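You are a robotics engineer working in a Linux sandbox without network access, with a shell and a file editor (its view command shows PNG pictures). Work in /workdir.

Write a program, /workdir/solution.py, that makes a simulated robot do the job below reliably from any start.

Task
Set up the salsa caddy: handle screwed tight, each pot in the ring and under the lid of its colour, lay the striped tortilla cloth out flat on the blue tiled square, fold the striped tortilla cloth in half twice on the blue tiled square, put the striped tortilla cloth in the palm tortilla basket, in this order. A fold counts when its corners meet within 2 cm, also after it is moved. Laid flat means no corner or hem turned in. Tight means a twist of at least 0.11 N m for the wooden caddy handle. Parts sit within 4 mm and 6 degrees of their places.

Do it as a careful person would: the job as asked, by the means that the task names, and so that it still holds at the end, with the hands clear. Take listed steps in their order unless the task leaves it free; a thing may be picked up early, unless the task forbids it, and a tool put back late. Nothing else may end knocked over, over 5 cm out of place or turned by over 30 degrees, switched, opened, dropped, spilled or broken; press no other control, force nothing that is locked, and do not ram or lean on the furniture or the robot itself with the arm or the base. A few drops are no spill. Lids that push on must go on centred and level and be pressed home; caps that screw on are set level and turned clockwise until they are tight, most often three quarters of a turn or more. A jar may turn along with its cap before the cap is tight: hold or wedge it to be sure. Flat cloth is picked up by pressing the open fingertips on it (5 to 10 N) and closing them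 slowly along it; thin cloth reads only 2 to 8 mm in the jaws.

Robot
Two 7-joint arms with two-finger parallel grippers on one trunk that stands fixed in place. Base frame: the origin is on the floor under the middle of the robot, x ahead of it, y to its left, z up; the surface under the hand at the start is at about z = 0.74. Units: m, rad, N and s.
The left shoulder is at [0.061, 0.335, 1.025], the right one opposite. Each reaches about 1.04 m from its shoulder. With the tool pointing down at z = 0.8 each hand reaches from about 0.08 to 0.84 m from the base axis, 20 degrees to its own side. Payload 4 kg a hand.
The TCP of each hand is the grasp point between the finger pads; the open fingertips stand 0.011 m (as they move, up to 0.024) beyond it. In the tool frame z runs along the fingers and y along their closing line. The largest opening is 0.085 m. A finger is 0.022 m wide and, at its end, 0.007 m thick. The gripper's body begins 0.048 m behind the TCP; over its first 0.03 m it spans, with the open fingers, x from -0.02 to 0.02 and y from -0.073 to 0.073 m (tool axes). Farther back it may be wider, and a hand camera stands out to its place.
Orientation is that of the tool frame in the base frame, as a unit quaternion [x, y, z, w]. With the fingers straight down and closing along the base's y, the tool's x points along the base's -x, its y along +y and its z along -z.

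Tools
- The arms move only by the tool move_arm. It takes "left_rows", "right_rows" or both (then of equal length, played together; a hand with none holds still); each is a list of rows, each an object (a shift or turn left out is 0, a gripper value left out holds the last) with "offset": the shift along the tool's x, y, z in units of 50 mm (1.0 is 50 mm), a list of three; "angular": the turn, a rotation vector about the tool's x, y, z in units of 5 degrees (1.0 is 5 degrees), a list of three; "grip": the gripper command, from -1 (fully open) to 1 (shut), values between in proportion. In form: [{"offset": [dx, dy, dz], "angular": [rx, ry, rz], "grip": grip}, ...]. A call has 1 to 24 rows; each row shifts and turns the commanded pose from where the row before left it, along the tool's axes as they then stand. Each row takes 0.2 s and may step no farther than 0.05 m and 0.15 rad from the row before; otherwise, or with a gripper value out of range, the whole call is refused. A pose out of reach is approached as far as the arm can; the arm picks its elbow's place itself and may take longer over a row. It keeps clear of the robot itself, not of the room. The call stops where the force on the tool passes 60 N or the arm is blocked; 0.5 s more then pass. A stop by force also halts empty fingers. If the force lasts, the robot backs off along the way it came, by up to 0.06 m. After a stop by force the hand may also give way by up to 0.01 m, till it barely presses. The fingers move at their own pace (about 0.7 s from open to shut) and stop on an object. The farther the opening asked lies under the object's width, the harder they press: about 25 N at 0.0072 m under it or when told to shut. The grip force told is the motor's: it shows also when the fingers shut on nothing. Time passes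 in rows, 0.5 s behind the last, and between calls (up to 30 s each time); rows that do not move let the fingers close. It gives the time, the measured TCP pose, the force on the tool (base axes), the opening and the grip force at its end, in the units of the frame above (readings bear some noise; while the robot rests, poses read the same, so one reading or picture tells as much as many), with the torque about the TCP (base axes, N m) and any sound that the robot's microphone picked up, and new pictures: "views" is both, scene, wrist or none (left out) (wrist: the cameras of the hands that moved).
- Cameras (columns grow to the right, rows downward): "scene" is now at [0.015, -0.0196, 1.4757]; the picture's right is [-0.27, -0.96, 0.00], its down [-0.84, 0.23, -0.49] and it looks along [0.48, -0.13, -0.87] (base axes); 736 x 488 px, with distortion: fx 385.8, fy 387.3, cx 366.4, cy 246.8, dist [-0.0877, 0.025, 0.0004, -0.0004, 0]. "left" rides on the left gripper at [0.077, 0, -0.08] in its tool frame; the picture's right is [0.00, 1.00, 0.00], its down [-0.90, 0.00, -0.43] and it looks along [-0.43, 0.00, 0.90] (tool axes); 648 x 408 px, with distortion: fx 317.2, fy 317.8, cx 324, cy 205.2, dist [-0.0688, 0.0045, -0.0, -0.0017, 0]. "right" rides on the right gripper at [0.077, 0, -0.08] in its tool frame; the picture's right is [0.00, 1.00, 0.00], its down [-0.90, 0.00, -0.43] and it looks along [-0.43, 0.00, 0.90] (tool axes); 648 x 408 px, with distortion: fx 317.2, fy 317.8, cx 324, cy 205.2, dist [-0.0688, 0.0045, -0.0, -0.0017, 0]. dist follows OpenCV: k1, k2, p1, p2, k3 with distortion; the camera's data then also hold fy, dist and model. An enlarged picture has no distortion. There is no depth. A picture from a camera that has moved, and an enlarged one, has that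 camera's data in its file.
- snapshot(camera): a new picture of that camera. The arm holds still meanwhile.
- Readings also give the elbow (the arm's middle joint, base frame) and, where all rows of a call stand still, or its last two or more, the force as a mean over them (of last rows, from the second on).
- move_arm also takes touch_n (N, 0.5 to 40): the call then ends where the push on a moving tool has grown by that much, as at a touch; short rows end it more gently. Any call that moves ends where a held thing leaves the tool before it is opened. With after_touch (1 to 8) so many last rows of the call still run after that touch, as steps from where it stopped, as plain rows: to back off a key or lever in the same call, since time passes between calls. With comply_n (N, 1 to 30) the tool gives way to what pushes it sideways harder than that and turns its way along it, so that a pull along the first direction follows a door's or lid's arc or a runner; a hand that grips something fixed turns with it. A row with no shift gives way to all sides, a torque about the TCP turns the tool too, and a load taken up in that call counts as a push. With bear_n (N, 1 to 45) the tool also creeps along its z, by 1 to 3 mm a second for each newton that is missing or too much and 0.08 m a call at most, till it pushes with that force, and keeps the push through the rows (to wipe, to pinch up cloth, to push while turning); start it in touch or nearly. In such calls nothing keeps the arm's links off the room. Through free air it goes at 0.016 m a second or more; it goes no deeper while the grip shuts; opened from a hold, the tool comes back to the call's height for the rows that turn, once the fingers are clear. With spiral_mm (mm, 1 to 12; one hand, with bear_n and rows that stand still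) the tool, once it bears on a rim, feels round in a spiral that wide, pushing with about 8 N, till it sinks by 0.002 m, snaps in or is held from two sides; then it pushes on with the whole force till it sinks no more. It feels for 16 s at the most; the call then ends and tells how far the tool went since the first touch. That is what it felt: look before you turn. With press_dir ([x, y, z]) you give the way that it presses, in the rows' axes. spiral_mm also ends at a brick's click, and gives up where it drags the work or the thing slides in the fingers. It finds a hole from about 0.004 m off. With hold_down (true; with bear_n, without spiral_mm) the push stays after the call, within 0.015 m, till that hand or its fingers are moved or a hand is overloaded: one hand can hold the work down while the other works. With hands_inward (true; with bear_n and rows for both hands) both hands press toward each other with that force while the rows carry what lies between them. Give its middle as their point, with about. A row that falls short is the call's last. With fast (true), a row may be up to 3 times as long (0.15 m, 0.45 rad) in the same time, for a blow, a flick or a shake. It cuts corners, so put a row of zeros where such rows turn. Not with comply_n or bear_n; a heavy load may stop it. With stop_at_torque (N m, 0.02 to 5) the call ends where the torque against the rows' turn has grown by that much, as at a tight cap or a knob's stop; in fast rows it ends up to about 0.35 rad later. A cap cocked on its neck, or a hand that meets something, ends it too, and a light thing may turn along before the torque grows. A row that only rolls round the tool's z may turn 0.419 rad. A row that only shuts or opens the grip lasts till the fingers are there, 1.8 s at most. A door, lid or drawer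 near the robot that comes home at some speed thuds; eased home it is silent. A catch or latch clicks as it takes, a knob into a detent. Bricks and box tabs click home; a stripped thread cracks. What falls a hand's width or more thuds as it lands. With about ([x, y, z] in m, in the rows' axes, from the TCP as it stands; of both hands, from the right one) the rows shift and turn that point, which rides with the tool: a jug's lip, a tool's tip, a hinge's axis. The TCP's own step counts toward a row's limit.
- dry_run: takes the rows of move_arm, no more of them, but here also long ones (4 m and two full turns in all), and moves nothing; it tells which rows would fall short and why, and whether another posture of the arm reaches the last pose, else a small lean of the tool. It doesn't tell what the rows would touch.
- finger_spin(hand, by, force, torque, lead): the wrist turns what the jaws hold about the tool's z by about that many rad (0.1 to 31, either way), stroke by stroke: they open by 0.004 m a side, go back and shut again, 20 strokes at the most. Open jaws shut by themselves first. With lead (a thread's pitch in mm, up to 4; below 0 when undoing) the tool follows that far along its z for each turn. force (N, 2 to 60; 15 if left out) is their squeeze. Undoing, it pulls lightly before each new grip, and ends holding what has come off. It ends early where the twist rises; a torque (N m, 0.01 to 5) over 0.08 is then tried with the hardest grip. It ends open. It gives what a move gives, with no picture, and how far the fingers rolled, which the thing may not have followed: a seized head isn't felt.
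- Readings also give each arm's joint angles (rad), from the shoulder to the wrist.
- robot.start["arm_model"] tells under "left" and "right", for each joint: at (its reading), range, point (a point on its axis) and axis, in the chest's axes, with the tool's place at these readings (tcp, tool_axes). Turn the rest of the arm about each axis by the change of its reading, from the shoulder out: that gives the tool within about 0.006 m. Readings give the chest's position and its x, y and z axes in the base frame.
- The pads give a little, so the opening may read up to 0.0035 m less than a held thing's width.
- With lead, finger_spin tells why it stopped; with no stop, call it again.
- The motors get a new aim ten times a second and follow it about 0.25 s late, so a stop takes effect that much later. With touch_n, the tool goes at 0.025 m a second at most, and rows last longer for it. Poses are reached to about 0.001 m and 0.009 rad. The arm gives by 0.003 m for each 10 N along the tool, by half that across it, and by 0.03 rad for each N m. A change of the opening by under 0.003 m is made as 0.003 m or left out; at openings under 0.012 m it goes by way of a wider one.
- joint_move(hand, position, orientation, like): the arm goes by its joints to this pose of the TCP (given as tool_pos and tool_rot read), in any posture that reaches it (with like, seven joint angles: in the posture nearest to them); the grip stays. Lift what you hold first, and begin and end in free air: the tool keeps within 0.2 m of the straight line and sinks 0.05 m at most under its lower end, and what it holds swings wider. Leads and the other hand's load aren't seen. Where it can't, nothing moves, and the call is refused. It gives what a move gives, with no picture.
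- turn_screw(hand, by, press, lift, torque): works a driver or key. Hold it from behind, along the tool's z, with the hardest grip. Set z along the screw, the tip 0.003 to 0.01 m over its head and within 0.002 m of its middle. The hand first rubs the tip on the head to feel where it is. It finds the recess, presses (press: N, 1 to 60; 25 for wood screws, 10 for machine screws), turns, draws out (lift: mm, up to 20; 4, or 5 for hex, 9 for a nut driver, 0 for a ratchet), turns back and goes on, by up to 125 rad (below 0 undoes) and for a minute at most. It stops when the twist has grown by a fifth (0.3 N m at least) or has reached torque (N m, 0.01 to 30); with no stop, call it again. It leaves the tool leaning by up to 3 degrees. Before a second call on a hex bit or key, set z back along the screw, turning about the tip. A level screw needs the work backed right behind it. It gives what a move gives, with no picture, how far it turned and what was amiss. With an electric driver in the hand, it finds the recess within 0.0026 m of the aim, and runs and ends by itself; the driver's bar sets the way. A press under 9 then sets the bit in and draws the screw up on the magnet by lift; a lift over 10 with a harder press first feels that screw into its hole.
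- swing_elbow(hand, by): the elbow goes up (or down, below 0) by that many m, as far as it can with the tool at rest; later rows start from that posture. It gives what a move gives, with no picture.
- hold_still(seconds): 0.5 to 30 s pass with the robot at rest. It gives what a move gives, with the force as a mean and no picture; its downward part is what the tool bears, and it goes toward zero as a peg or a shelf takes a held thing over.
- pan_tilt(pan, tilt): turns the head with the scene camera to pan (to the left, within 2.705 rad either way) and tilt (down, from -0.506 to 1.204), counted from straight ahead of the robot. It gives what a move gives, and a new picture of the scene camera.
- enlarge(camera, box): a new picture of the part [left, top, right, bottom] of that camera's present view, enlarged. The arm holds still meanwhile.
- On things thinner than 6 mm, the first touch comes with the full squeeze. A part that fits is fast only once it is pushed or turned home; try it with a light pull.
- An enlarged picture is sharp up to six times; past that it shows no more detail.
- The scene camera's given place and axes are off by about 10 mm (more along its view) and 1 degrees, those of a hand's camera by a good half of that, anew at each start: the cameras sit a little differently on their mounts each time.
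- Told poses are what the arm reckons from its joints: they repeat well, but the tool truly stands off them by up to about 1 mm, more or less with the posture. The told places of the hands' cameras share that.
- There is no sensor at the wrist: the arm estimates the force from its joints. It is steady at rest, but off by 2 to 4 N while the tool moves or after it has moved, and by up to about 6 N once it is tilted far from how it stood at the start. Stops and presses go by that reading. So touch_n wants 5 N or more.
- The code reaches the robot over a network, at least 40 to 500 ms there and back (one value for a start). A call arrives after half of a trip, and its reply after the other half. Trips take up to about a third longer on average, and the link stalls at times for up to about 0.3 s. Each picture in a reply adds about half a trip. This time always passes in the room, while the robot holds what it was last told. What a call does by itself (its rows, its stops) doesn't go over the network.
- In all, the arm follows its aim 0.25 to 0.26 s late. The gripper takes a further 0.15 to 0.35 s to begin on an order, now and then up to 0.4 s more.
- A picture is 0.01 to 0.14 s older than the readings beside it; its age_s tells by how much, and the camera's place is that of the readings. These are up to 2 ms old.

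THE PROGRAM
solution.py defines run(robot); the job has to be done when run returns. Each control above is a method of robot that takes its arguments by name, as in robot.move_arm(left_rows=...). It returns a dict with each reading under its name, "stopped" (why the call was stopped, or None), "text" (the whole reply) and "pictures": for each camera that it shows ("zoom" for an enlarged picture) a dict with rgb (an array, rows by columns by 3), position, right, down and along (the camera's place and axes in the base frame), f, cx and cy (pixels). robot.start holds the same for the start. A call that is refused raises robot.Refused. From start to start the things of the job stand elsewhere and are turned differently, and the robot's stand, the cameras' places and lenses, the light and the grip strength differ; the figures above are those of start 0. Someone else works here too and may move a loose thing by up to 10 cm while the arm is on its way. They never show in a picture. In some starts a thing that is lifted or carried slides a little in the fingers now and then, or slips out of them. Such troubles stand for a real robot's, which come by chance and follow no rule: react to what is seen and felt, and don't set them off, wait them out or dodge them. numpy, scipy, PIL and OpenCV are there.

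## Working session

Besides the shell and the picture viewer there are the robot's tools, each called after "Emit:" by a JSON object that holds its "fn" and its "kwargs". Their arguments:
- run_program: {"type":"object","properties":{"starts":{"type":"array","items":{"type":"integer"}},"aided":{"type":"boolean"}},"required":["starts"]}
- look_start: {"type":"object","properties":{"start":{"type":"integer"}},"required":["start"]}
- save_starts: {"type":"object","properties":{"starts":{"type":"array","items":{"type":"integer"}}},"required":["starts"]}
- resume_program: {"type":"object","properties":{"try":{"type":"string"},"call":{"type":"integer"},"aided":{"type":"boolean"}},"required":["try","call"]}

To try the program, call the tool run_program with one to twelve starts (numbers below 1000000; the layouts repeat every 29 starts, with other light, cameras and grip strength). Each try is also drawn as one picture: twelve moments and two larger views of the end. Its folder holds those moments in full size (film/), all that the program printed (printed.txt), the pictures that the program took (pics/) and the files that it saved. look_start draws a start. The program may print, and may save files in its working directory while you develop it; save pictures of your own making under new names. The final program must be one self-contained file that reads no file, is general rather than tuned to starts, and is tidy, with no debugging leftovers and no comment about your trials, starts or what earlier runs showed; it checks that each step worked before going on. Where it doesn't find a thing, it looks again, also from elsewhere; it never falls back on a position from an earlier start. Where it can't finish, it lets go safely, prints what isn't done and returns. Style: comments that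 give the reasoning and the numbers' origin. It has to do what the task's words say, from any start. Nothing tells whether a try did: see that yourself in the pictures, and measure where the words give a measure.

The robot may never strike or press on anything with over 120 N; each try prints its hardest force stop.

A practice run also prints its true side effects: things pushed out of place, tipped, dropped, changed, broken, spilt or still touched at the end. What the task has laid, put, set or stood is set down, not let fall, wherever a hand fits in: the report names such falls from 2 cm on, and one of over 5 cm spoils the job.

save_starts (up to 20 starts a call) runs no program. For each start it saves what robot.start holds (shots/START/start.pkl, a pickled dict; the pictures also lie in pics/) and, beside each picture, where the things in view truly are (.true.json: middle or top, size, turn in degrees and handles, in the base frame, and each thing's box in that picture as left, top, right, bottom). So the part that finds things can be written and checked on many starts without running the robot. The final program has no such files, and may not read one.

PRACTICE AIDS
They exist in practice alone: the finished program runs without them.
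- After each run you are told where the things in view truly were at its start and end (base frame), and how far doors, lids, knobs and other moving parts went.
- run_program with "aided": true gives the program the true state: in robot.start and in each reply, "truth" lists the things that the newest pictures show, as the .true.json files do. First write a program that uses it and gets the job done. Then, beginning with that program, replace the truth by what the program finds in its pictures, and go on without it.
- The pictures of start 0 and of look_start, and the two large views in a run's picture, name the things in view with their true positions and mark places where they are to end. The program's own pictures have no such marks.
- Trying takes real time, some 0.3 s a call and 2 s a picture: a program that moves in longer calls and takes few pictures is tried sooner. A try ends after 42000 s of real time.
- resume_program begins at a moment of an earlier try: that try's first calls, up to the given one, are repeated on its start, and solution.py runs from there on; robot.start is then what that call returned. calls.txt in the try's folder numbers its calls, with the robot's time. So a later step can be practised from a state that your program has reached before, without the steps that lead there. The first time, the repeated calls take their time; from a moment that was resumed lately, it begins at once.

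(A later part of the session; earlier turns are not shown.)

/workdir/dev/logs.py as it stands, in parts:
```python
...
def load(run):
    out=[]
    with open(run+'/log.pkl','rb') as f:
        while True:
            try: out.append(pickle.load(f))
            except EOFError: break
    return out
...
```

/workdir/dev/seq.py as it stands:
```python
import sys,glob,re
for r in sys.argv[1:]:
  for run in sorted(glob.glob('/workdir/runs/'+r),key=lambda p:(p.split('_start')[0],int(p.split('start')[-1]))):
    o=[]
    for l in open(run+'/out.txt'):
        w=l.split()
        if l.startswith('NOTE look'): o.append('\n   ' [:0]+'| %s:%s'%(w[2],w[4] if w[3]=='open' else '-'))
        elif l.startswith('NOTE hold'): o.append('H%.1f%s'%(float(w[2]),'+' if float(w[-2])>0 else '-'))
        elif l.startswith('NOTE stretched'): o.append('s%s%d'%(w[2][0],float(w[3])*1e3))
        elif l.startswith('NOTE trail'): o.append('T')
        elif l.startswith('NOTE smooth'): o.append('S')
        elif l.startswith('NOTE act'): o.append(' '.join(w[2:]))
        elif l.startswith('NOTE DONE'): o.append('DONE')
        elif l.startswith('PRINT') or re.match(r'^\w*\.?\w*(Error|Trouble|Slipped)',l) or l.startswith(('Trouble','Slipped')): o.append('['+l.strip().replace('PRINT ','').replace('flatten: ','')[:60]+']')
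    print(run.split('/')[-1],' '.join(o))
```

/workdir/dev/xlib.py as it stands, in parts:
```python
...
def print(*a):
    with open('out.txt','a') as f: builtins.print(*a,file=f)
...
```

Emit:
{"fn": "run_program", "kwargs": {"starts": [116,117,118,119,120,121,122,123,124,125,126,127], "aided": true}}

```text
start 116: the program ran to its end; ended at 485 s after 218 calls; force stops 0; side effects: none; picture: runs/072_start116/film.png
truly, at the start (base frame, m): stone caddy base middle [0.563, -0.409, 0.756], turned 4.0 degrees; red salsa pot middle [0.414, -0.245, 0.761], turned 5.0 degrees; red pot lid middle [0.285, -0.439, 0.763], turned -90.0 degrees; green salsa pot middle [0.365, -0.439, 0.769], turned -90.0 degrees; green pot lid middle [0.275, -0.551, 0.763], turned -85.0 degrees; white cream pot middle [0.365, -0.517, 0.769], turned -90.0 degrees; white pot lid middle [0.285, -0.361, 0.763], turned -90.0 degrees; wooden caddy handle middle [0.355, -0.595, 0.81], turned -90.0 degrees; striped tortilla cloth middle [0.601, 0.256, 0.756], its own corners [[0.724, 0.293, 0.741], [0.649, 0.308, 0.747], [0.539, 0.191, 0.741], [0.668, 0.249, 0.782]], 25% lying open; blue tiled square top [0.415, -0.12, 0.74], turned 90.0 degrees; tortilla basket top [0.35, 0.185, 0.745], turned -90.0 degrees; palm tortilla basket middle [0.35, 0.185, 0.76], turned -90.0 degrees; purple prep board middle [0.325, -0.475, 0.744], turned -90.0 degrees
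truly, at the end (base frame, m): stone caddy base middle [0.563, -0.409, 0.756], turned 4.0 degrees; red salsa pot middle [0.406, -0.264, 0.761], turned -14.0 degrees; red pot lid middle [0.285, -0.439, 0.763], turned -90.0 degrees; green salsa pot middle [0.365, -0.439, 0.769], turned -90.0 degrees; green pot lid middle [0.275, -0.551, 0.763], turned -85.0 degrees; white cream pot middle [0.365, -0.517, 0.769], turned -90.0 degrees; white pot lid middle [0.285, -0.361, 0.763], turned -90.0 degrees; wooden caddy handle middle [0.355, -0.595, 0.81], turned -90.0 degrees; striped tortilla cloth middle [0.465, -0.118, 0.742], its own corners [[0.634, -0.244, 0.741], [0.401, -0.188, 0.741], [0.297, -0.005, 0.744], [0.578, 0.042, 0.741]], 86% lying open; blue tiled square top [0.415, -0.12, 0.74], turned 90.0 degrees; tortilla basket top [0.35, 0.185, 0.745], turned -90.0 degrees; caddy leaflet middle [0.804, -0.155, 0.873], turned -94.0 degrees; purple prep board middle [0.325, -0.475, 0.744], turned -90.0 degrees; palm tortilla basket middle [0.35, 0.185, 0.76], turned -90.0 degrees

start 117: the program ran to its end; ended at 553 s after 229 calls; force stops 0; side effects: none; picture: runs/072_start117/film.png
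truly, at the start (base frame, m): stone caddy base middle [0.604, -0.282, 0.756], turned -3.0 degrees; red salsa pot middle [0.434, -0.078, 0.761], turned 110.0 degrees; red pot lid middle [0.337, -0.29, 0.763], turned -90.0 degrees; green salsa pot middle [0.417, -0.29, 0.769], turned -90.0 degrees; green pot lid middle [0.336, -0.416, 0.763], turned -102.0 degrees; white cream pot middle [0.418, -0.368, 0.769], turned -90.0 degrees; white pot lid middle [0.335, -0.157, 0.759], turned 162.0 degrees; wooden caddy handle middle [0.408, -0.446, 0.81], turned -90.0 degrees; striped tortilla cloth middle [0.663, 0.351, 0.757], its own corners [[0.782, 0.315, 0.76], [0.719, 0.388, 0.741], [0.617, 0.327, 0.741], [0.693, 0.313, 0.763]], 20% lying open; blue tiled square top [0.465, 0.03, 0.74], turned 90.0 degrees; tortilla basket top [0.4, 0.335, 0.745], turned -90.0 degrees; palm tortilla basket middle [0.4, 0.335, 0.76], turned -90.0 degrees; purple prep board middle [0.378, -0.326, 0.744], turned -90.0 degrees; caddy leaflet middle [0.835, 0.077, 0.873], turned -107.0 degrees
truly, at the end (base frame, m): stone caddy base middle [0.604, -0.282, 0.756], turned -3.0 degrees; red salsa pot middle [0.434, -0.078, 0.761], turned 110.0 degrees; red pot lid middle [0.337, -0.29, 0.763], turned -90.0 degrees; green salsa pot middle [0.417, -0.29, 0.769], turned -90.0 degrees; green pot lid middle [0.336, -0.416, 0.763], turned -102.0 degrees; white cream pot middle [0.418, -0.368, 0.769], turned -90.0 degrees; white pot lid middle [0.331, -0.167, 0.761], turned 176.0 degrees; wooden caddy handle middle [0.408, -0.446, 0.81], turned -90.0 degrees; striped tortilla cloth middle [0.468, 0.022, 0.747], its own corners [[0.319, 0.16, 0.743], [0.611, 0.166, 0.751], [0.607, -0.129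, 0.744], [0.351, -0.124, 0.745]], 92% lying open; blue tiled square top [0.465, 0.03, 0.74], turned 90.0 degrees; tortilla basket top [0.4, 0.335, 0.745], turned -90.0 degrees; caddy leaflet middle [0.835, 0.077, 0.873], turned -107.0 degrees; palm tortilla basket middle [0.4, 0.335, 0.76], turned -90.0 degrees; purple prep board middle [0.378, -0.326, 0.744], turned -90.0 degrees

start 118: the program ran to its end; ended at 669 s after 236 calls; force stops 0; side effects: spilled 25 ml or g; something was spilt; picture: runs/072_start118/film.png
truly, at the start (base frame, m): stone caddy base middle [0.68, -0.2, 0.756], turned -94.0 degrees; red salsa pot middle [0.507, -0.11, 0.761], turned -75.0 degrees; red pot lid middle [0.435, -0.289, 0.763], turned -90.0 degrees; green salsa pot middle [0.515, -0.289, 0.769], turned -90.0 degrees; green pot lid middle [0.425, -0.444, 0.763], turned 145.0 degrees; white cream pot middle [0.515, -0.367, 0.769], turned -90.0 degrees; white pot lid middle [0.435, -0.211, 0.763], turned -90.0 degrees; wooden caddy handle middle [0.505, -0.445, 0.81], turned -90.0 degrees; striped tortilla cloth middle [0.771, 0.461, 0.759], its own corners [[0.882, 0.419, 0.748], [0.833, 0.488, 0.741], [0.751, 0.454, 0.775], [0.818, 0.414, 0.77]], 18% lying open; blue tiled square top [0.565, 0.03, 0.74], turned 90.0 degrees; tortilla basket top [0.481, 0.368, 0.745], turned -86.0 degrees; purple prep board middle [0.475, -0.325, 0.744], turned -90.0 degrees; palm tortilla basket middle [0.481, 0.368, 0.76], turned -86.0 degrees
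truly, at the end (base frame, m): stone caddy base middle [0.68, -0.2, 0.756], turned -94.0 degrees; red salsa pot middle [0.558, -0.119, 0.767], turned -86.0 degrees; red pot lid middle [0.435, -0.289, 0.763], turned -90.0 degrees; green salsa pot middle [0.515, -0.289, 0.769], turned -90.0 degrees; green pot lid middle [0.425, -0.444, 0.763], turned 145.0 degrees; white cream pot middle [0.515, -0.367, 0.769], turned -90.0 degrees; white pot lid middle [0.435, -0.211, 0.763], turned -90.0 degrees; wooden caddy handle middle [0.505, -0.445, 0.81], turned -90.0 degrees; striped tortilla cloth middle [0.608, 0.137, 0.748], its own corners [[0.517, 0.02, 0.741], [0.598, 0.105, 0.757], [0.719, 0.124, 0.741], [0.508, 0.082, 0.74]], 29% lying open; blue tiled square top [0.565, 0.03, 0.74], turned 90.0 degrees; tortilla basket top [0.481, 0.368, 0.745], turned -86.0 degrees; purple prep board middle [0.475, -0.325, 0.744], turned -90.0 degrees; palm tortilla basket middle [0.481, 0.368, 0.76], turned -86.0 degrees; caddy leaflet middle [0.96, -0.07, 0.873], turned -100.0 degrees

start 119: the program ran to its end; ended at 525 s after 216 calls; force stops 0; side effects: spilled 16 ml or g; something was spilt; picture: runs/072_start119/film.png
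truly, at the start (base frame, m): stone caddy base middle [0.649, -0.349, 0.756], turned 90.0 degrees; red salsa pot middle [0.471, -0.078, 0.761], turned 161.0 degrees; red pot lid middle [0.385, -0.339, 0.763], turned -90.0 degrees; green salsa pot middle [0.465, -0.339, 0.769], turned -90.0 degrees; green pot lid middle [0.359, -0.446, 0.763], turned 170.0 degrees; white cream pot middle [0.465, -0.417, 0.769], turned -90.0 degrees; white pot lid middle [0.385, -0.261, 0.763], turned -90.0 degrees; wooden caddy handle middle [0.455, -0.495, 0.81], turned -90.0 degrees; striped tortilla cloth middle [0.701, 0.341, 0.756], its own corners [[0.821, 0.385, 0.741], [0.744, 0.398, 0.747], [0.66, 0.312, 0.741], [0.761, 0.293, 0.741]], 24% lying open; blue tiled square top [0.515, -0.02, 0.74], turned 90.0 degrees; tortilla basket top [0.445, 0.289, 0.745], turned -88.0 degrees; purple prep board middle [0.425, -0.375, 0.744], turned -90.0 degrees; palm tortilla basket middle [0.445, 0.289, 0.76], turned -88.0 degrees; caddy leaflet middle [0.905, -0.088, 0.873], turned -77.0 degrees
truly, at the end (base frame, m): stone caddy base middle [0.649, -0.349, 0.756], turned 90.0 degrees; red salsa pot middle [0.554, 0.076, 0.767], turned 104.0 degrees; red pot lid middle [0.385, -0.339, 0.763], turned -90.0 degrees; green salsa pot middle [0.465, -0.339, 0.769], turned -90.0 degrees; green pot lid middle [0.359, -0.446, 0.763], turned 170.0 degrees; white cream pot middle [0.465, -0.417, 0.769], turned -90.0 degrees; white pot lid middle [0.385, -0.261, 0.763], turned -90.0 degrees; wooden caddy handle middle [0.455, -0.495, 0.81], turned -90.0 degrees; striped tortilla cloth middle [0.581, 0.058, 0.751], its own corners [[0.466, -0.1, 0.748], [0.602, 0.043, 0.74], [0.617, 0.127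, 0.755], [0.528, 0.048, 0.748]], 29% lying open; blue tiled square top [0.515, -0.02, 0.74], turned 90.0 degrees; tortilla basket top [0.445, 0.289, 0.745], turned -88.0 degrees; purple prep board middle [0.425, -0.375, 0.744], turned -90.0 degrees; palm tortilla basket middle [0.445, 0.289, 0.76], turned -88.0 degrees; caddy leaflet middle [0.905, -0.088, 0.873], turned -77.0 degrees

start 120: the program ran to its end; ended at 600 s after 247 calls; force stops 0; side effects: none; picture: runs/072_start120/film.png
truly, at the start (base frame, m): stone caddy base middle [0.673, -0.261, 0.756], turned -93.0 degrees; red salsa pot middle [0.548, -0.076, 0.761], turned -137.0 degrees; red pot lid middle [0.435, -0.289, 0.763], turned -90.0 degrees; green salsa pot middle [0.515, -0.289, 0.769], turned -90.0 degrees; green pot lid middle [0.428, -0.444, 0.763], turned -164.0 degrees; white cream pot middle [0.515, -0.367, 0.769], turned -90.0 degrees; white pot lid middle [0.435, -0.211, 0.763], turned -90.0 degrees; wooden caddy handle middle [0.505, -0.445, 0.81], turned -90.0 degrees; striped tortilla cloth middle [0.747, 0.413, 0.755], its own corners [[0.855, 0.372, 0.742], [0.818, 0.455, 0.744], [0.673, 0.36, 0.741], [0.771, 0.386, 0.757]], 23% lying open; blue tiled square top [0.565, 0.03, 0.74], turned 90.0 degrees; tortilla basket top [0.481, 0.359, 0.745], turned -85.0 degrees; palm tortilla basket middle [0.481, 0.359, 0.76], turned -85.0 degrees; purple prep board middle [0.475, -0.325, 0.744], turned -90.0 degrees
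truly, at the end (base frame, m): stone caddy base middle [0.673, -0.261, 0.756], turned -93.0 degrees; red salsa pot middle [0.555, -0.069, 0.761], turned -139.0 degrees; red pot lid middle [0.435, -0.289, 0.763], turned -90.0 degrees; green salsa pot middle [0.515, -0.289, 0.769], turned -90.0 degrees; white cream pot middle [0.515, -0.367, 0.769], turned -90.0 degrees; white pot lid middle [0.435, -0.211, 0.763], turned -90.0 degrees; striped tortilla cloth middle [0.614, 0.046, 0.747], its own corners [[0.778, 0.151, 0.741], [0.69, -0.125, 0.745], [0.458, -0.064, 0.741], [0.546, 0.18, 0.742]], 84% lying open; blue tiled square top [0.565, 0.03, 0.74], turned 90.0 degrees; tortilla basket top [0.481, 0.359, 0.745], turned -85.0 degrees; palm tortilla basket middle [0.481, 0.359, 0.76], turned -85.0 degrees; caddy leaflet middle [0.953, -0.016, 0.873], turned -99.0 degrees

start 121: the program ran to its end; ended at 629 s after 240 calls; force stops 0; side effects: spilled 9 ml or g; something was spilt; picture: runs/072_start121/film.png
truly, at the start (base frame, m): stone caddy base middle [0.745, -0.329, 0.756], turned -86.0 degrees; red salsa pot middle [0.615, -0.141, 0.761], turned 25.0 degrees; red pot lid middle [0.48, -0.325, 0.763], turned -86.0 degrees; green salsa pot middle [0.578, -0.29, 0.769], turned 48.0 degrees; green pot lid middle [0.455, -0.417, 0.763], turned -131.0 degrees; white cream pot middle [0.465, -0.509, 0.769], turned -179.0 degrees; white pot lid middle [0.475, -0.247, 0.763], turned -86.0 degrees; wooden caddy handle middle [0.561, -0.476, 0.81], turned -86.0 degrees; striped tortilla cloth middle [0.824, 0.321, 0.756], its own corners [[0.946, 0.318, 0.755], [0.868, 0.375, 0.747], [0.75, 0.266, 0.741], [0.849, 0.291, 0.744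]], 23% lying open; blue tiled square top [0.615, -0.02, 0.74], turned 90.0 degrees; tortilla basket top [0.54, 0.318, 0.745], turned -85.0 degrees; palm tortilla basket middle [0.54, 0.318, 0.76], turned -85.0 degrees; purple prep board middle [0.523, -0.359, 0.744], turned -86.0 degrees
truly, at the end (base frame, m): stone caddy base middle [0.745, -0.329, 0.756], turned -86.0 degrees; red salsa pot middle [0.513, -0.067, 0.761], turned -113.0 degrees; red pot lid middle [0.48, -0.325, 0.763], turned -86.0 degrees; green salsa pot middle [0.578, -0.29, 0.769], turned 48.0 degrees; green pot lid middle [0.455, -0.417, 0.763], turned -131.0 degrees; white cream pot middle [0.465, -0.509, 0.769], turned -179.0 degrees; white pot lid middle [0.475, -0.247, 0.763], turned -86.0 degrees; wooden caddy handle middle [0.561, -0.476, 0.81], turned -86.0 degrees; striped tortilla cloth middle [0.706, 0.098, 0.749], its own corners [[0.669, 0.019, 0.74], [0.702, 0.105, 0.748], [0.58, 0.025, 0.741], [0.708, 0.108, 0.75]], 23% lying open; blue tiled square top [0.615, -0.02, 0.74], turned 90.0 degrees; tortilla basket top [0.54, 0.318, 0.745], turned -85.0 degrees; purple prep board middle [0.523, -0.359, 0.744], turned -86.0 degrees; palm tortilla basket middle [0.54, 0.318, 0.76], turned -85.0 degrees; caddy leaflet middle [1.019, -0.045, 0.873], turned -78.0 degrees

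start 122: the program ran to its end; ended at 462 s after 214 calls; force stops 0; side effects: none; picture: runs/072_start122/film.png
truly, at the start (base frame, m): stone caddy base middle [0.603, -0.3, 0.756], turned -169.0 degrees; red salsa pot middle [0.396, -0.087, 0.761], turned 53.0 degrees; red pot lid middle [0.329, -0.331, 0.763], turned -89.0 degrees; green salsa pot middle [0.41, -0.37, 0.769], turned 140.0 degrees; green pot lid middle [0.308, -0.41, 0.763], turned 105.0 degrees; white cream pot middle [0.293, -0.492, 0.769], turned 97.0 degrees; white pot lid middle [0.328, -0.253, 0.763], turned -89.0 degrees; wooden caddy handle middle [0.401, -0.486, 0.81], turned -89.0 degrees; striped tortilla cloth middle [0.677, 0.381, 0.754], its own corners [[0.802, 0.398, 0.741], [0.739, 0.428, 0.741], [0.614, 0.321, 0.741], [0.71, 0.312, 0.74]], 26% lying open; blue tiled square top [0.465, -0.02, 0.74], turned 90.0 degrees; tortilla basket top [0.398, 0.31, 0.745], turned -89.0 degrees; purple prep board middle [0.369, -0.366, 0.744], turned -89.0 degrees; palm tortilla basket middle [0.398, 0.31, 0.76], turned -89.0 degrees
truly, at the end (base frame, m): stone caddy base middle [0.603, -0.3, 0.756], turned -169.0 degrees; red salsa pot middle [0.396, -0.087, 0.761], turned 53.0 degrees; red pot lid middle [0.329, -0.331, 0.763], turned -89.0 degrees; green salsa pot middle [0.41, -0.37, 0.769], turned 140.0 degrees; green pot lid middle [0.308, -0.41, 0.763], turned 105.0 degrees; white cream pot middle [0.293, -0.492, 0.769], turned 97.0 degrees; white pot lid middle [0.328, -0.253, 0.763], turned -89.0 degrees; wooden caddy handle middle [0.401, -0.486, 0.81], turned -89.0 degrees; striped tortilla cloth middle [0.453, -0.01, 0.748], its own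 corners [[0.603, 0.132, 0.741], [0.583, -0.164, 0.741], [0.322, -0.146, 0.741], [0.309, 0.137, 0.741]], 92% lying open; blue tiled square top [0.465, -0.02, 0.74], turned 90.0 degrees; tortilla basket top [0.398, 0.31, 0.745], turned -89.0 degrees; palm tortilla basket middle [0.398, 0.31, 0.76], turned -89.0 degrees; purple prep board middle [0.369, -0.366, 0.744], turned -89.0 degrees

start 123: the program ran to its end; ended at 284 s after 125 calls; force stops 0; side effects: none; picture: runs/072_start123/film.png
truly, at the start (base frame, m): stone caddy base middle [0.635, -0.27, 0.756], turned -90.0 degrees; red salsa pot middle [0.478, -0.111, 0.765], turned 63.0 degrees; red pot lid middle [0.382, -0.251, 0.763], turned -88.0 degrees; green salsa pot middle [0.485, -0.252, 0.769], turned 15.0 degrees; green pot lid middle [0.362, -0.364, 0.763], turned -2.0 degrees; white cream pot middle [0.465, -0.326, 0.769], turned -88.0 degrees; white pot lid middle [0.379, -0.173, 0.763], turned -88.0 degrees; wooden caddy handle middle [0.458, -0.405, 0.81], turned -88.0 degrees; striped tortilla cloth middle [0.751, 0.426, 0.755], its own corners [[0.87, 0.377, 0.759], [0.821, 0.457, 0.742], [0.704, 0.438, 0.754], [0.786, 0.361, 0.741]], 26% lying open; blue tiled square top [0.515, 0.03, 0.74], turned 90.0 degrees; tortilla basket top [0.425, 0.353, 0.745], turned -88.0 degrees; palm tortilla basket middle [0.425, 0.353, 0.76], turned -88.0 degrees; purple prep board middle [0.423, -0.286, 0.744], turned -88.0 degrees; caddy leaflet middle [0.896, -0.019, 0.873], turned -96.0 degrees
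truly, at the end (base frame, m): stone caddy base middle [0.635, -0.27, 0.756], turned -90.0 degrees; red salsa pot middle [0.478, -0.111, 0.765], turned 63.0 degrees; red pot lid middle [0.382, -0.251, 0.763], turned -88.0 degrees; green salsa pot middle [0.485, -0.252, 0.769], turned 15.0 degrees; green pot lid middle [0.362, -0.364, 0.763], turned -2.0 degrees; white cream pot middle [0.465, -0.326, 0.769], turned -88.0 degrees; white pot lid middle [0.379, -0.173, 0.763], turned -88.0 degrees; wooden caddy handle middle [0.458, -0.405, 0.81], turned -88.0 degrees; striped tortilla cloth middle [0.506, 0.048, 0.744], its own corners [[0.644, 0.12, 0.741], [0.384, 0.103, 0.747], [0.366, 0.117, 0.752], [0.64, 0.124, 0.741]], 48% lying open; blue tiled square top [0.515, 0.03, 0.74], turned 90.0 degrees; tortilla basket top [0.425, 0.353, 0.745], turned -88.0 degrees; palm tortilla basket middle [0.425, 0.353, 0.76], turned -88.0 degrees; purple prep board middle [0.423, -0.286, 0.744], turned -88.0 degrees

start 124: the program ran to its end; ended at 343 s after 157 calls; force stops 0; side effects: tortilla cloth is still touched; picture: runs/072_start124/film.png
truly, at the start (base frame, m): stone caddy base middle [0.637, -0.367, 0.756], turned -7.0 degrees; red salsa pot middle [0.423, -0.16, 0.766], turned 4.0 degrees; red pot lid middle [0.299, -0.345, 0.763], turned 1.0 degrees; green salsa pot middle [0.415, -0.289, 0.769], turned -90.0 degrees; green pot lid middle [0.327, -0.442, 0.763], turned 98.0 degrees; white cream pot middle [0.415, -0.367, 0.769], turned -90.0 degrees; white pot lid middle [0.335, -0.166, 0.761], turned -10.0 degrees; wooden caddy handle middle [0.405, -0.445, 0.81], turned -90.0 degrees; striped tortilla cloth middle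 [0.662, 0.361, 0.757], its own corners [[0.783, 0.338, 0.747], [0.729, 0.413, 0.741], [0.598, 0.288, 0.741], [0.707, 0.346, 0.761]], 24% lying open; blue tiled square top [0.465, 0.03, 0.74], turned 90.0 degrees; tortilla basket top [0.374, 0.336, 0.745], turned -92.0 degrees; purple prep board middle [0.375, -0.325, 0.744], turned -90.0 degrees; palm tortilla basket middle [0.374, 0.336, 0.76], turned -92.0 degrees; caddy leaflet middle [0.851, 0.068, 0.873], turned -84.0 degrees
truly, at the end (base frame, m): stone caddy base middle [0.637, -0.367, 0.756], turned -7.0 degrees; red salsa pot middle [0.423, -0.16, 0.766], turned 4.0 degrees; red pot lid middle [0.299, -0.345, 0.763], turned 1.0 degrees; green salsa pot middle [0.415, -0.289, 0.769], turned -90.0 degrees; green pot lid middle [0.327, -0.442, 0.763], turned 98.0 degrees; white cream pot middle [0.415, -0.367, 0.769], turned -90.0 degrees; white pot lid middle [0.335, -0.166, 0.761], turned -10.0 degrees; wooden caddy handle middle [0.405, -0.445, 0.81], turned -90.0 degrees; striped tortilla cloth middle [0.452, 0.031, 0.743], its own corners [[0.596, 0.101, 0.749], [0.591, 0.099, 0.744], [0.313, 0.097, 0.741], [0.322, 0.103, 0.746]], 50% lying open; blue tiled square top [0.465, 0.03, 0.74], turned 90.0 degrees; tortilla basket top [0.374, 0.336, 0.745], turned -92.0 degrees; palm tortilla basket middle [0.374, 0.336, 0.76], turned -92.0 degrees; purple prep board middle [0.375, -0.325, 0.744], turned -90.0 degrees

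start 125: the program ran to its end; ended at 346 s after 135 calls; force stops 0; side effects: none; picture: runs/072_start125/film.png
truly, at the start (base frame, m): stone caddy base middle [0.689, -0.219, 0.756], turned 89.0 degrees; red salsa pot middle [0.515, -0.211, 0.769], turned -90.0 degrees; red pot lid middle [0.437, -0.248, 0.763], turned -86.0 degrees; green salsa pot middle [0.515, -0.289, 0.769], turned -90.0 degrees; green pot lid middle [0.406, -0.4, 0.763], turned -44.0 degrees; white cream pot middle [0.497, -0.364, 0.769], turned -177.0 degrees; white pot lid middle [0.431, -0.109, 0.755], turned -148.0 degrees; wooden caddy handle middle [0.505, -0.445, 0.81], turned -90.0 degrees; striped tortilla cloth middle [0.774, 0.368, 0.757], its own corners [[0.893, 0.327, 0.741], [0.848, 0.385, 0.745], [0.715, 0.363, 0.741], [0.762, 0.285, 0.741]], 25% lying open; blue tiled square top [0.565, 0.03, 0.74], turned 90.0 degrees; tortilla basket top [0.498, 0.349, 0.745], turned -88.0 degrees; palm tortilla basket middle [0.498, 0.349, 0.76], turned -88.0 degrees; purple prep board middle [0.475, -0.325, 0.744], turned -90.0 degrees
truly, at the end (base frame, m): stone caddy base middle [0.689, -0.219, 0.756], turned 89.0 degrees; red salsa pot middle [0.515, -0.211, 0.769], turned -90.0 degrees; red pot lid middle [0.437, -0.248, 0.763], turned -86.0 degrees; green salsa pot middle [0.515, -0.289, 0.769], turned -90.0 degrees; green pot lid middle [0.406, -0.4, 0.763], turned -44.0 degrees; white cream pot middle [0.497, -0.364, 0.769], turned -177.0 degrees; white pot lid middle [0.431, -0.109, 0.755], turned -148.0 degrees; wooden caddy handle middle [0.505, -0.445, 0.81], turned -90.0 degrees; striped tortilla cloth middle [0.556, 0.04, 0.743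], its own corners [[0.7, 0.105, 0.741], [0.702, 0.097, 0.741], [0.417, 0.108, 0.741], [0.418, 0.115, 0.749]], 48% lying open; blue tiled square top [0.565, 0.03, 0.74], turned 90.0 degrees; tortilla basket top [0.498, 0.349, 0.745], turned -88.0 degrees; palm tortilla basket middle [0.498, 0.349, 0.76], turned -88.0 degrees; purple prep board middle [0.475, -0.325, 0.744], turned -90.0 degrees

start 126: the program ran to its end; ended at 478 s after 202 calls; force stops 0; side effects: none; picture: runs/072_start126/film.png
truly, at the start (base frame, m): stone caddy base middle [0.56, -0.316, 0.756], turned 8.0 degrees; red salsa pot middle [0.432, -0.148, 0.761], turned 47.0 degrees; red pot lid middle [0.29, -0.412, 0.763], turned -86.0 degrees; green salsa pot middle [0.37, -0.406, 0.769], turned -86.0 degrees; green pot lid middle [0.271, -0.554, 0.763], turned -158.0 degrees; white cream pot middle [0.39, -0.488, 0.769], turned -41.0 degrees; white pot lid middle [0.279, -0.292, 0.762], turned -8.0 degrees; wooden caddy handle middle [0.371, -0.562, 0.81], turned -86.0 degrees; striped tortilla cloth middle [0.598, 0.279, 0.758], its own corners [[0.713, 0.284, 0.743], [0.653, 0.317, 0.745], [0.547, 0.268, 0.741], [0.651, 0.256, 0.765]], 20% lying open; blue tiled square top [0.415, -0.07, 0.74], turned 90.0 degrees; tortilla basket top [0.351, 0.239, 0.745], turned -91.0 degrees; palm tortilla basket middle [0.351, 0.239, 0.76], turned -91.0 degrees; purple prep board middle [0.333, -0.445, 0.744], turned -86.0 degrees; caddy leaflet middle [0.815, -0.189, 0.873], turned -81.0 degrees
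truly, at the end (base frame, m): stone caddy base middle [0.56, -0.316, 0.756], turned 8.0 degrees; red salsa pot middle [0.432, -0.148, 0.761], turned 47.0 degrees; red pot lid middle [0.29, -0.412, 0.763], turned -86.0 degrees; green salsa pot middle [0.37, -0.406, 0.769], turned -86.0 degrees; green pot lid middle [0.271, -0.554, 0.763], turned -158.0 degrees; white cream pot middle [0.39, -0.488, 0.769], turned -41.0 degrees; white pot lid middle [0.279, -0.292, 0.762], turned -8.0 degrees; wooden caddy handle middle [0.371, -0.562, 0.81], turned -86.0 degrees; striped tortilla cloth middle [0.409, -0.075, 0.748], its own corners [[0.283, -0.235, 0.741], [0.261, 0.059, 0.742], [0.549, 0.077, 0.741], [0.534, -0.217, 0.741]], 90% lying open; blue tiled square top [0.415, -0.07, 0.74], turned 90.0 degrees; tortilla basket top [0.351, 0.239, 0.745], turned -91.0 degrees; palm tortilla basket middle [0.351, 0.239, 0.76], turned -91.0 degrees; purple prep board middle [0.333, -0.445, 0.744], turned -86.0 degrees

start 127: the program ran to its end; ended at 690 s after 264 calls; force stops 0; side effects: spilled 23 ml or g; something was spilt; picture: runs/072_start127/film.png
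truly, at the start (base frame, m): stone caddy base middle [0.69, -0.319, 0.756], turned -80.0 degrees; red salsa pot middle [0.468, -0.051, 0.761], turned -46.0 degrees; red pot lid middle [0.52, -0.365, 0.763], turned -87.0 degrees; green salsa pot middle [0.515, -0.289, 0.769], turned -90.0 degrees; green pot lid middle [0.435, -0.367, 0.763], turned -90.0 degrees; white cream pot middle [0.442, -0.469, 0.769], turned -15.0 degrees; white pot lid middle [0.43, -0.187, 0.763], turned -113.0 degrees; wooden caddy handle middle [0.505, -0.445, 0.81], turned -90.0 degrees; striped tortilla cloth middle [0.776, 0.362, 0.756], its own corners [[0.889, 0.332, 0.741], [0.831, 0.4, 0.746], [0.713, 0.331, 0.741], [0.824, 0.344, 0.762]], 19% lying open; blue tiled square top [0.565, 0.03, 0.74], turned 90.0 degrees; tortilla basket top [0.5, 0.354, 0.745], turned -93.0 degrees; purple prep board middle [0.475, -0.325, 0.744], turned -90.0 degrees; palm tortilla basket middle [0.5, 0.354, 0.76], turned -93.0 degrees
truly, at the end (base frame, m): stone caddy base middle [0.69, -0.319, 0.756], turned -80.0 degrees; red salsa pot middle [0.506, -0.121, 0.767], turned 101.0 degrees; red pot lid middle [0.52, -0.365, 0.763], turned -87.0 degrees; green salsa pot middle [0.515, -0.289, 0.769], turned -90.0 degrees; green pot lid middle [0.435, -0.367, 0.763], turned -90.0 degrees; white cream pot middle [0.442, -0.469, 0.769], turned -15.0 degrees; white pot lid middle [0.43, -0.187, 0.763], turned -113.0 degrees; wooden caddy handle middle [0.505, -0.445, 0.81], turned -90.0 degrees; striped tortilla cloth middle [0.55, 0.005, 0.744], its own corners [[0.586, -0.058, 0.741], [0.409, -0.014, 0.753], [0.421, 0.105, 0.741], [0.698, 0.098, 0.742]], 62% lying open; blue tiled square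 top [0.565, 0.03, 0.74], turned 90.0 degrees; tortilla basket top [0.5, 0.354, 0.745], turned -93.0 degrees; palm tortilla basket middle [0.5, 0.354, 0.76], turned -93.0 degrees; purple prep board middle [0.475, -0.325, 0.744], turned -90.0 degrees
```

```bash
cd /workdir/dev && python3 - <<'EOF'
import glob,json,numpy as np
for s in range(29):
    T={}
    for f in glob.glob(f'/workdir/shots/{s}/pics/*.true.json')+glob.glob(f'/workdir/shots/{s}/*.true.json'):
        j=json.load(open(f)); j=j if isinstance(j,list) else j.get('things',j)
        for t in j: T[t['name']]=t
    if 'blue tiled square' not in T: print(s,'?',list(T)); continue
    sq=T['blue tiled square']; c=np.array(sq.get('top') or sq.get('centre'))[:2]
    ys=[(round((t['centre'][1]-c[1])*1e3),n) for n,t in T.items() if ('pot' in n or 'handle' in n) and 'centre' in t]
    print(s,c,max(ys) if ys else None,len(ys),end=' | ')
EOF
ls /workdir/runs | awk -F_ '{a[$1]=a[$1]" "substr($2,6)} END{for(k in a) print k,a[k]}' | sort | tail -32 | awk 'NF>3'; python3 seq.py '072*' | cut -c1-420
cat > tr.py <<'EOF'
import sys,glob,numpy as np,collections
R=collections.defaultdict(list)
for r in sys.argv[1:]:
  for run in sorted(glob.glob('/workdir/runs/'+r)):
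    for l in open(run+'/out.txt'):
        if l.startswith('TRIAL'):
            v,x,o,a,b,d=eval(l[6:]); a,b,d=map(np.array,(a,b,d))
            far=np.argsort(-a[:,0]); idx=[*sorted(far[:2],key=lambda i:-a[i,2]),*sorted(far[2:],key=lambda i:-a[i,2])]
            R[v].append('%s x%+d o%s far top/bot %s near top/bot %s  back %s'%(run[-3:],x*1e3,np.round(np.array(o)*1e3,1),(b-a)[idx[:2],0].round(),(b-a)[idx[2:],0].round(),(d-a)[idx,0].round()))
for v in sorted(R):
    print(v); [print('   ',x) for x in R[v]]
EOF
python3 tr.py '072*'
```

```text
0 [ 0.415 -0.12 ] (-124, 'red salsa pot') 7 | 1 [0.465 0.03 ] (-107, 'red salsa pot') 7 | 2 [0.565 0.03 ] (-140, 'red salsa pot') 7 | 3 [ 0.515 -0.02 ] (-58, 'red salsa pot') 7 | 4 [0.565 0.03 ] (-106, 'red salsa pot') 7 | 5 [ 0.615 -0.02 ] (-122, 'red salsa pot') 7 | 6 [ 0.465 -0.02 ] (-67, 'red salsa pot') 7 | 7 [0.515 0.03 ] (-141, 'red salsa pot') 7 | 8 [0.465 0.03 ] (-190, 'red salsa pot') 7 | 9 [0.565 0.03 ] (-139, 'white pot lid') 7 | 10 [ 0.415 -0.07 ] (-78, 'red salsa pot') 7 | 11 [0.565 0.03 ] (-81, 'red salsa pot') 7 | 12 [ 0.415 -0.07 ] (-72, 'red salsa pot') 7 | 13 [ 0.415 -0.07 ] (-76, 'red salsa pot') 7 | 14 [0.415 0.03 ] (-216, 'red salsa pot') 7 | 15 [0.565 0.03 ] (-185, 'white pot lid') 7 | 16 [0.465 0.08 ] (-216, 'red salsa pot') 7 | 17 [ 0.415 -0.12 ] (-210, 'red salsa pot') 6 | 18 [ 0.515 -0.07 ] (-186, 'red salsa pot') 7 | 19 [0.415 0.03 ] (-60, 'red salsa pot') 7 | 20 [0.465 0.03 ] (-53, 'white pot lid') 7 | 21 [ 0.415 -0.12 ] (-57, 'red salsa pot') 7 | 22 [ 0.465 -0.02 ] (-94, 'red salsa pot') 7 | 23 [0.465 0.03 ] (-64, 'red salsa pot') 7 | 24 [0.465 0.03 ] (-203, 'red salsa pot') 7 | 25 [ 0.515 -0.02 ] (-57, 'red salsa pot') 7 | 26 [ 0.415 -0.02 ] (-58, 'red salsa pot') 7 | 27 [0.565 0.13 ] (-187, 'white pot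 lid') 7 | 28 [0.515 0.03 ] (-122, 'white pot lid') 7 | 050  66 73 82 85 86
066  100 106 108 110 87 88 90 91 93 97 98 99
072  116 117 118 119 120 121 122 123 124 125 126 127
072_start116 | 1:- | 2:0.48 H0.8+ H0.8- sT123 | 3:0.65 H1.3+ sF226 | 4:0.87 S0:40x S2:28 | 5:0.92 S1:19 | 6:0.94 S3:20 | 7:0.94 H1.5+ | 8:0.96 H1.5+ | 9:0.94 S0:17x H1.5+ | 10:0.88 S1:57 | 11:0.86 S2:40x S3:14 | 12:0.89 U2.0:17(25,25) | 13:0.90 U2.1:30(56,36)
072_start117 | 1:0.03 | 2:0.31 H0.7+ T | 3:0.31 H0.7- [a pinch got no cloth] | 4:0.33 T | 5:0.43 H0.4+ sF230 | 6:0.37 H0.6- sT164 | 7:0.50 H1.1+ sT205 | 8:0.78 H1.4+ | 9:0.91 S2:46 | 10:0.78 H1.4+ sT208 | 11:0.92 S2:34 | 12:0.92 S1:18 | 13:0.91 S3:14
072_start118 | 1:0.00 T [the pinch got no cloth] | 2:- | 3:0.24 T | 4:0.25 T | 5:0.49 H1.4+ sT207 | 6:0.79 H1.4+ | 7:0.64 H1.2+ | 8:0.54 H1.2+ | 9:0.49 H0.9+ | 10:0.45 H1.3+ | 11:0.39 H1.6+ H1.2- [the cloth slipped out of the fingers] | 12:0.11 T | 13:0.08 T
072_start119 | 1:- | 2:0.40 H0.8+ sT180 | 3:0.46 H0.8- sT82 | 4:0.36 H1.0+ sF228 | 5:0.43 H1.2- sT176 | 6:0.38 T [the pinch got no cloth] | 7:0.30 T | 8:0.10 T | 9:0.06 T | 10:0.00 T | 11:0.03 T | 12:0.01 T | 13:0.01 T
072_start120 | 1:- | 2:0.38 H0.5- H0.5- sT146 | 3:0.48 H0.7+ sF229 | 4:0.86 S2:55 | 5:0.82 H1.2+ sT206 | 6:0.88 S2:45 | 7:0.84 H1.4+ sT196 | 8:0.81 H1.4+ | 9:0.92 U1.0:26(32,33) | 10:0.88 U1.1:25(38,42) | 11:0.78 H1.2- sT206 | 12:0.85 H1.5+ sF230 | 13:0.92 U1.0:27(34,48)
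072_start121 | 1:0.03 | 2:0.31 T | 3:0.38 H0.5- sT72 | 4:0.61 H0.9+ | 5:0.74 H1.5- sF229 | 6:0.63 H1.4+ sF223 | 7:0.71 H1.1+ | 8:0.68 H1.0+ [a pose was out of reach] | 9:0.66 H1.7+ sT166 | 10:0.38 T | 11:0.01 T [the pinch got no cloth] | 12:0.01 T | 13:0.01 T
072_start122 | 1:- | 2:0.45 H1.0+ sF230 | 3:0.91 S2:41x S1:34 | 4:0.92 U2.1:11(32,11) | 5:0.82 H1.4+ | 6:0.89 S1:49 | 7:0.90 S2:47x S3:18 | 8:0.91 H1.5+ | 9:0.90 S1:42 | 10:0.90 S2:33x H1.4+ | 11:0.91 S1:35 | 12:0.91 S2:40x H1.5+ | 13:0.92 S1:36
072_start123 | 1:- | 2:0.35 H0.4- sT180 | 3:0.90 S2:42 | 4:0.92 S1:29 | 5:0.95 S3:15 | 6:0.96 | 7:0.49 F1:True
072_start124 | 1:0.05 | 2:0.31 H0.5+ sT144 | 3:0.48 H1.2+ sT183 | 4:0.74 H1.4+ sT209 | 5:0.89 S0:42 | 6:0.98 S1:16 | 7:0.99 | 8:0.50 F1:True
072_start125 | 1:0.03 | 2:0.28 H0.4+ H0.4+ H0.4- sT201 | 3:0.53 H0.9+ sT159 | 4:0.69 H1.2+ sT214 | 5:1.00 | 6:0.50 F1:True
072_start126 | 1:- | 2:0.34 H0.8- sT191 | 3:0.87 S2:48x S0:45 | 4:0.91 S3:15 | 5:0.92 S1:17 | 6:0.93 H1.5+ | 7:0.89 S2:45x S1:20 | 8:0.89 S3:26x S0:22 | 9:0.90 H1.4- | 10:0.92 S2:50x S3:19x U3.0:15(15,49)x U3.1:15(15,49) | 11:0.87 S2:61x S3:23 | 12:0.88 H1.4+ | 13:0.92 S2:45x S1:21
072_start127 | 1:- | 2:0.19 T | 3:0.25 H0.6- sT109 | 4:0.69 H0.9+ sT154 | 5:0.68 H1.4+ | 6:0.63 H1.3+ sT206 | 7:0.55 H1.0+ | 8:0.60 H1.0- H0.8+ | 9:0.42 H1.3+ sT203 | 10:0.31 H0.7+ sF227 | 11:0.30 H1.0- H0.8+ sT159 | 12:0.25 H0.8- H0.7+ sT90 | 13:0.21 H0.9- [a pinch got no cloth]
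(16, 60, 0)
    123 x-90 o[2.8 8.8] far top/bot [-31. -31.] near top/bot [28. 30.]  back [-22. -23.  -2.  -4.]
    125 x-90 o[3.1 2.9] far top/bot [-27. -25.] near top/bot [31. 27.]  back [-12. -10.  -1.  -5.]
(28, 28, 0)
    124 x-90 o[4.2 3. ] far top/bot [-16. -10.] near top/bot [24. 28.]  back [-21. -16.  13.  14.]
```

```bash
cd /workdir/runs && for s in 123 124 125; do echo == $s; grep -n "F1:" -B4 072_start$s/out.txt | cut -c1-250; tail -14 072_start$s/out.txt | cut -c1-330 | grep -v "^    \|File"; done; for s in 116 117 118 119 120 121 122 126 127; do grep -o "t=[0-9.]* real=[0-9]*" 072_start$s/out.txt | tail -1; done;  for s in 066_start*; do grep -o "t=[0-9.]* real=[0-9]*" $s/out.txt | tail -1; done
```

```text
== 123
139-  #111 move_arm t=263.7 real=1000  l[24] p=[0.4686, 0.3821, 1.0463] F=[1.7, -0.7, 1.5] Mz=-0.04 o=0.04 g=0.0 q7=0.103 e=[0.1641, 0.3571, 1.432] r[24] p=[0.4558, -0.3484, 1.0463] F=[0.9, -0.9, 0.2] Mz=0.03 o=0.0396 g=0.1 q7=0.182 e=[0.1521, -0.336
140-  #112 move_arm t=264.5 real=1000  l[1] p=[0.461, 0.3988, 1.0496] F=[2.0, -1.3, -0.1] Mz=-0.02 o=0.04 g=0.0 q7=0.152 e=[0.157, 0.3601, 1.4329] r[1] p=[0.4582, -0.3615, 1.0495] F=[0.9, 0.3, -1.1] Mz=-0.2 o=0.0396 g=0.0 q7=0.096 e=[0.1539, -0.3383,
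141-  #113 enlarge scene
142-NOTE look 7 open 0.49 sides [292. 146. 293. 144.] blunt [5. 4. 4. 0.] 0.51 [[151, 80, 1], [-132, 68, 9], [-146, 88, 11], [148, 85, 1]]
143:NOTE act F1:True
  #124 enlarge scene
TRIAL ((16, 60, 0), -0.09, [0.0028, 0.0088], [[150.9, 80.3, 1.0], [-128.1, 67.2, 1.0], [-145.1, 88.1, 1.0], [147.9, 85.3, 1.0]], [[119.9, 88.3, 1.0], [-100.1, 65.2, 2.0], [-115.1, 87.2, 5.0], [116.9, 92.3, 1.0]], [[128.9, 89.3, 1.0], [-130.1, 68.1, 1.0], [-149.1, 88.1, 2.0], [124.9, 93.3, 1.0]])
  #125 move_arm t=283.8 real=1145  l[2] p=[0.426, 0.0971, 0.7829] F=[0.0, -1.3, 0.2] Mz=-0.04 o=0.0604 g=0.1 q7=-1.663 e=[0.3081, 0.263, 1.358] r[2] p=[0.4241, -0.0168, 0.78] F=[1.6, -0.7, -1.7] Mz=-0.05 o=0.06 g=0.1 q7=-1.861 e=[0.282, -0.173, 1.3461] stopped in row 2 (left hand): the held thing left the tool; the commanded pos
Traceback (most recent call last):
<run_path>.Slipped: stopped in row 2 (left hand): the held thing left the tool; the commanded pose is now the measured one

== 124
181-  #143 move_arm t=322.9 real=1476  l[24] p=[0.4665, 0.3812, 1.0449] F=[-1.2, 0.1, -0.4] Mz=-0.02 o=0.0399 g=0.1 q7=0.145 e=[0.163, 0.3449, 1.4331] r[24] p=[0.4568, -0.3493, 1.045] F=[-1.2, -0.4, -2.3] Mz=0.07 o=0.0399 g=0.0 q7=0.115 e=[0.1519, -0
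182-  #144 move_arm t=323.9 real=1477  l[1] p=[0.4619, 0.3979, 1.0476] F=[-1.3, -1.1, -0.2] Mz=0.07 o=0.0399 g=0.1 q7=0.199 e=[0.1601, 0.3482, 1.4331] r[1] p=[0.4613, -0.3626, 1.0483] F=[-2.0, 0.9, -1.3] Mz=0.04 o=0.0399 g=0.1 q7=0.028 e=[0.156, -0.3
183-  #145 enlarge scene
184-NOTE look 8 open 0.50 sides [302. 142. 300. 144.] blunt [ 2. 11.  4.  7.] 0.5 [[153, 71, 8], [143, 69, 3], [-152, 63, 1], [-141, 73, 3]]
185:NOTE act F1:True
  #156 enlarge scene
TRIAL ((28, 28, 0), -0.09, [0.0042, 0.003], [[153.5, 71.0, 8.0], [143.5, 70.0, 3.0], [-149.5, 62.4, 1.0], [-138.5, 72.4, 3.0]], [[137.5, 63.1, 8.0], [133.5, 61.1, 5.0], [-121.5, 68.4, 12.0], [-114.5, 75.4, 13.0]], [[132.5, 71.1, 9.0], [127.5, 69.1, 4.0], [-135.5, 62.4, 8.0], [-125.5, 72.4, 10.0]])
  #157 move_arm t=343.3 real=1608  l[2] p=[0.3688, 0.0847, 0.7744] F=[-1.3, 0.3, -1.6] Mz=0.02 o=0.0243 g=0.1 q7=-1.747 e=[0.2941, 0.2489, 1.365] r[2] p=[0.3726, -0.0389, 0.7729] F=[-2.5, -0.6, -1.8] Mz=-0.03 o=0.0308 g=0.0 q7=-2.025 e=[0.302, -0.2309, 1.354] stopped in row 2 (right hand): the held thing left the tool; the comma
Traceback (most recent call last):
<run_path>.Slipped: stopped in row 2 (right hand): the held thing left the tool; the commanded pose is now the measured one

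== 125
152-  #120 move_arm t=319.5 real=1578  l[24] p=[0.4705, 0.3828, 1.0448] F=[1.5, 0.1, -0.6] Mz=-0.06 o=0.04 g=0.1 q7=-0.005 e=[0.162, 0.395, 1.428] r[24] p=[0.4603, -0.3479, 1.0458] F=[1.9, -1.1, -0.3] Mz=0.16 o=0.04 g=0.0 q7=0.157 e=[0.155, -0.3479, 
153-  #121 move_arm t=320.6 real=1579  l[1] p=[0.4614, 0.3989, 1.0471] F=[2.0, -0.8, 0.8] Mz=0.0 o=0.04 g=0.1 q7=0.037 e=[0.1529, 0.3991, 1.4291] r[1] p=[0.4614, -0.3618, 1.0497] F=[-0.5, 0.9, 0.3] Mz=0.12 o=0.04 g=0.0 q7=0.073 e=[0.1549, -0.3491, 1.
154-  #122 enlarge scene
155-NOTE look 6 open 0.50 sides [294. 145. 298. 146.] blunt [5. 6. 5. 0.] 0.51 [[150, 86, 1], [149, 79, 1], [-142, 80, 1], [-140, 88, 5]]
156:NOTE act F1:True
  #134 enlarge scene
TRIAL ((16, 60, 0), -0.09, [0.0031, 0.0029], [[148.5, 85.2, 1.0], [148.5, 79.2, 1.0], [-140.5, 77.5, 1.0], [-138.5, 85.5, 2.0]], [[121.5, 71.2, 1.0], [123.5, 64.2, 1.0], [-113.5, 80.5, 1.0], [-107.5, 84.5, 3.0]], [[136.5, 74.2, 1.0], [138.5, 66.2, 1.0], [-145.5, 73.5, 2.0], [-139.5, 82.5, 8.0]])
  #135 move_arm t=346.0 real=1759  l[2] p=[0.4733, 0.0951, 0.7818] F=[1.1, 1.0, -1.2] Mz=-0.08 o=0.0601 g=0.1 q7=-1.936 e=[0.34, 0.294, 1.3369] r[2] p=[0.4733, -0.0195, 0.7798] F=[0.5, -1.6, 0.3] Mz=0.06 o=0.0595 g=0.1 q7=-1.895 e=[0.315, -0.1921, 1.3299] stopped in row 2 (left hand): the held thing left the tool; the commanded 
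Traceback (most recent call last):
<run_path>.Slipped: stopped in row 2 (left hand): the held thing left the tool; the commanded pose is now the measured one

t=484.9 real=2298
t=552.5 real=2922
t=668.5 real=10471
t=524.9 real=10987
t=600.2 real=3277
t=628.8 real=9571
t=462.2 real=2076
t=478.1 real=2064
t=689.9 real=15542
t=1004.1 real=1943
t=1500.0 real=3556
t=1535.9 real=2749
t=1501.7 real=3250
t=1478.1 real=3486
t=1578.9 real=4018
t=1298.7 real=2621
t=1463.1 real=3545
t=1611.7 real=3675
t=1231.3 real=2416
t=1341.0 real=2459
t=1144.3 real=2036
```

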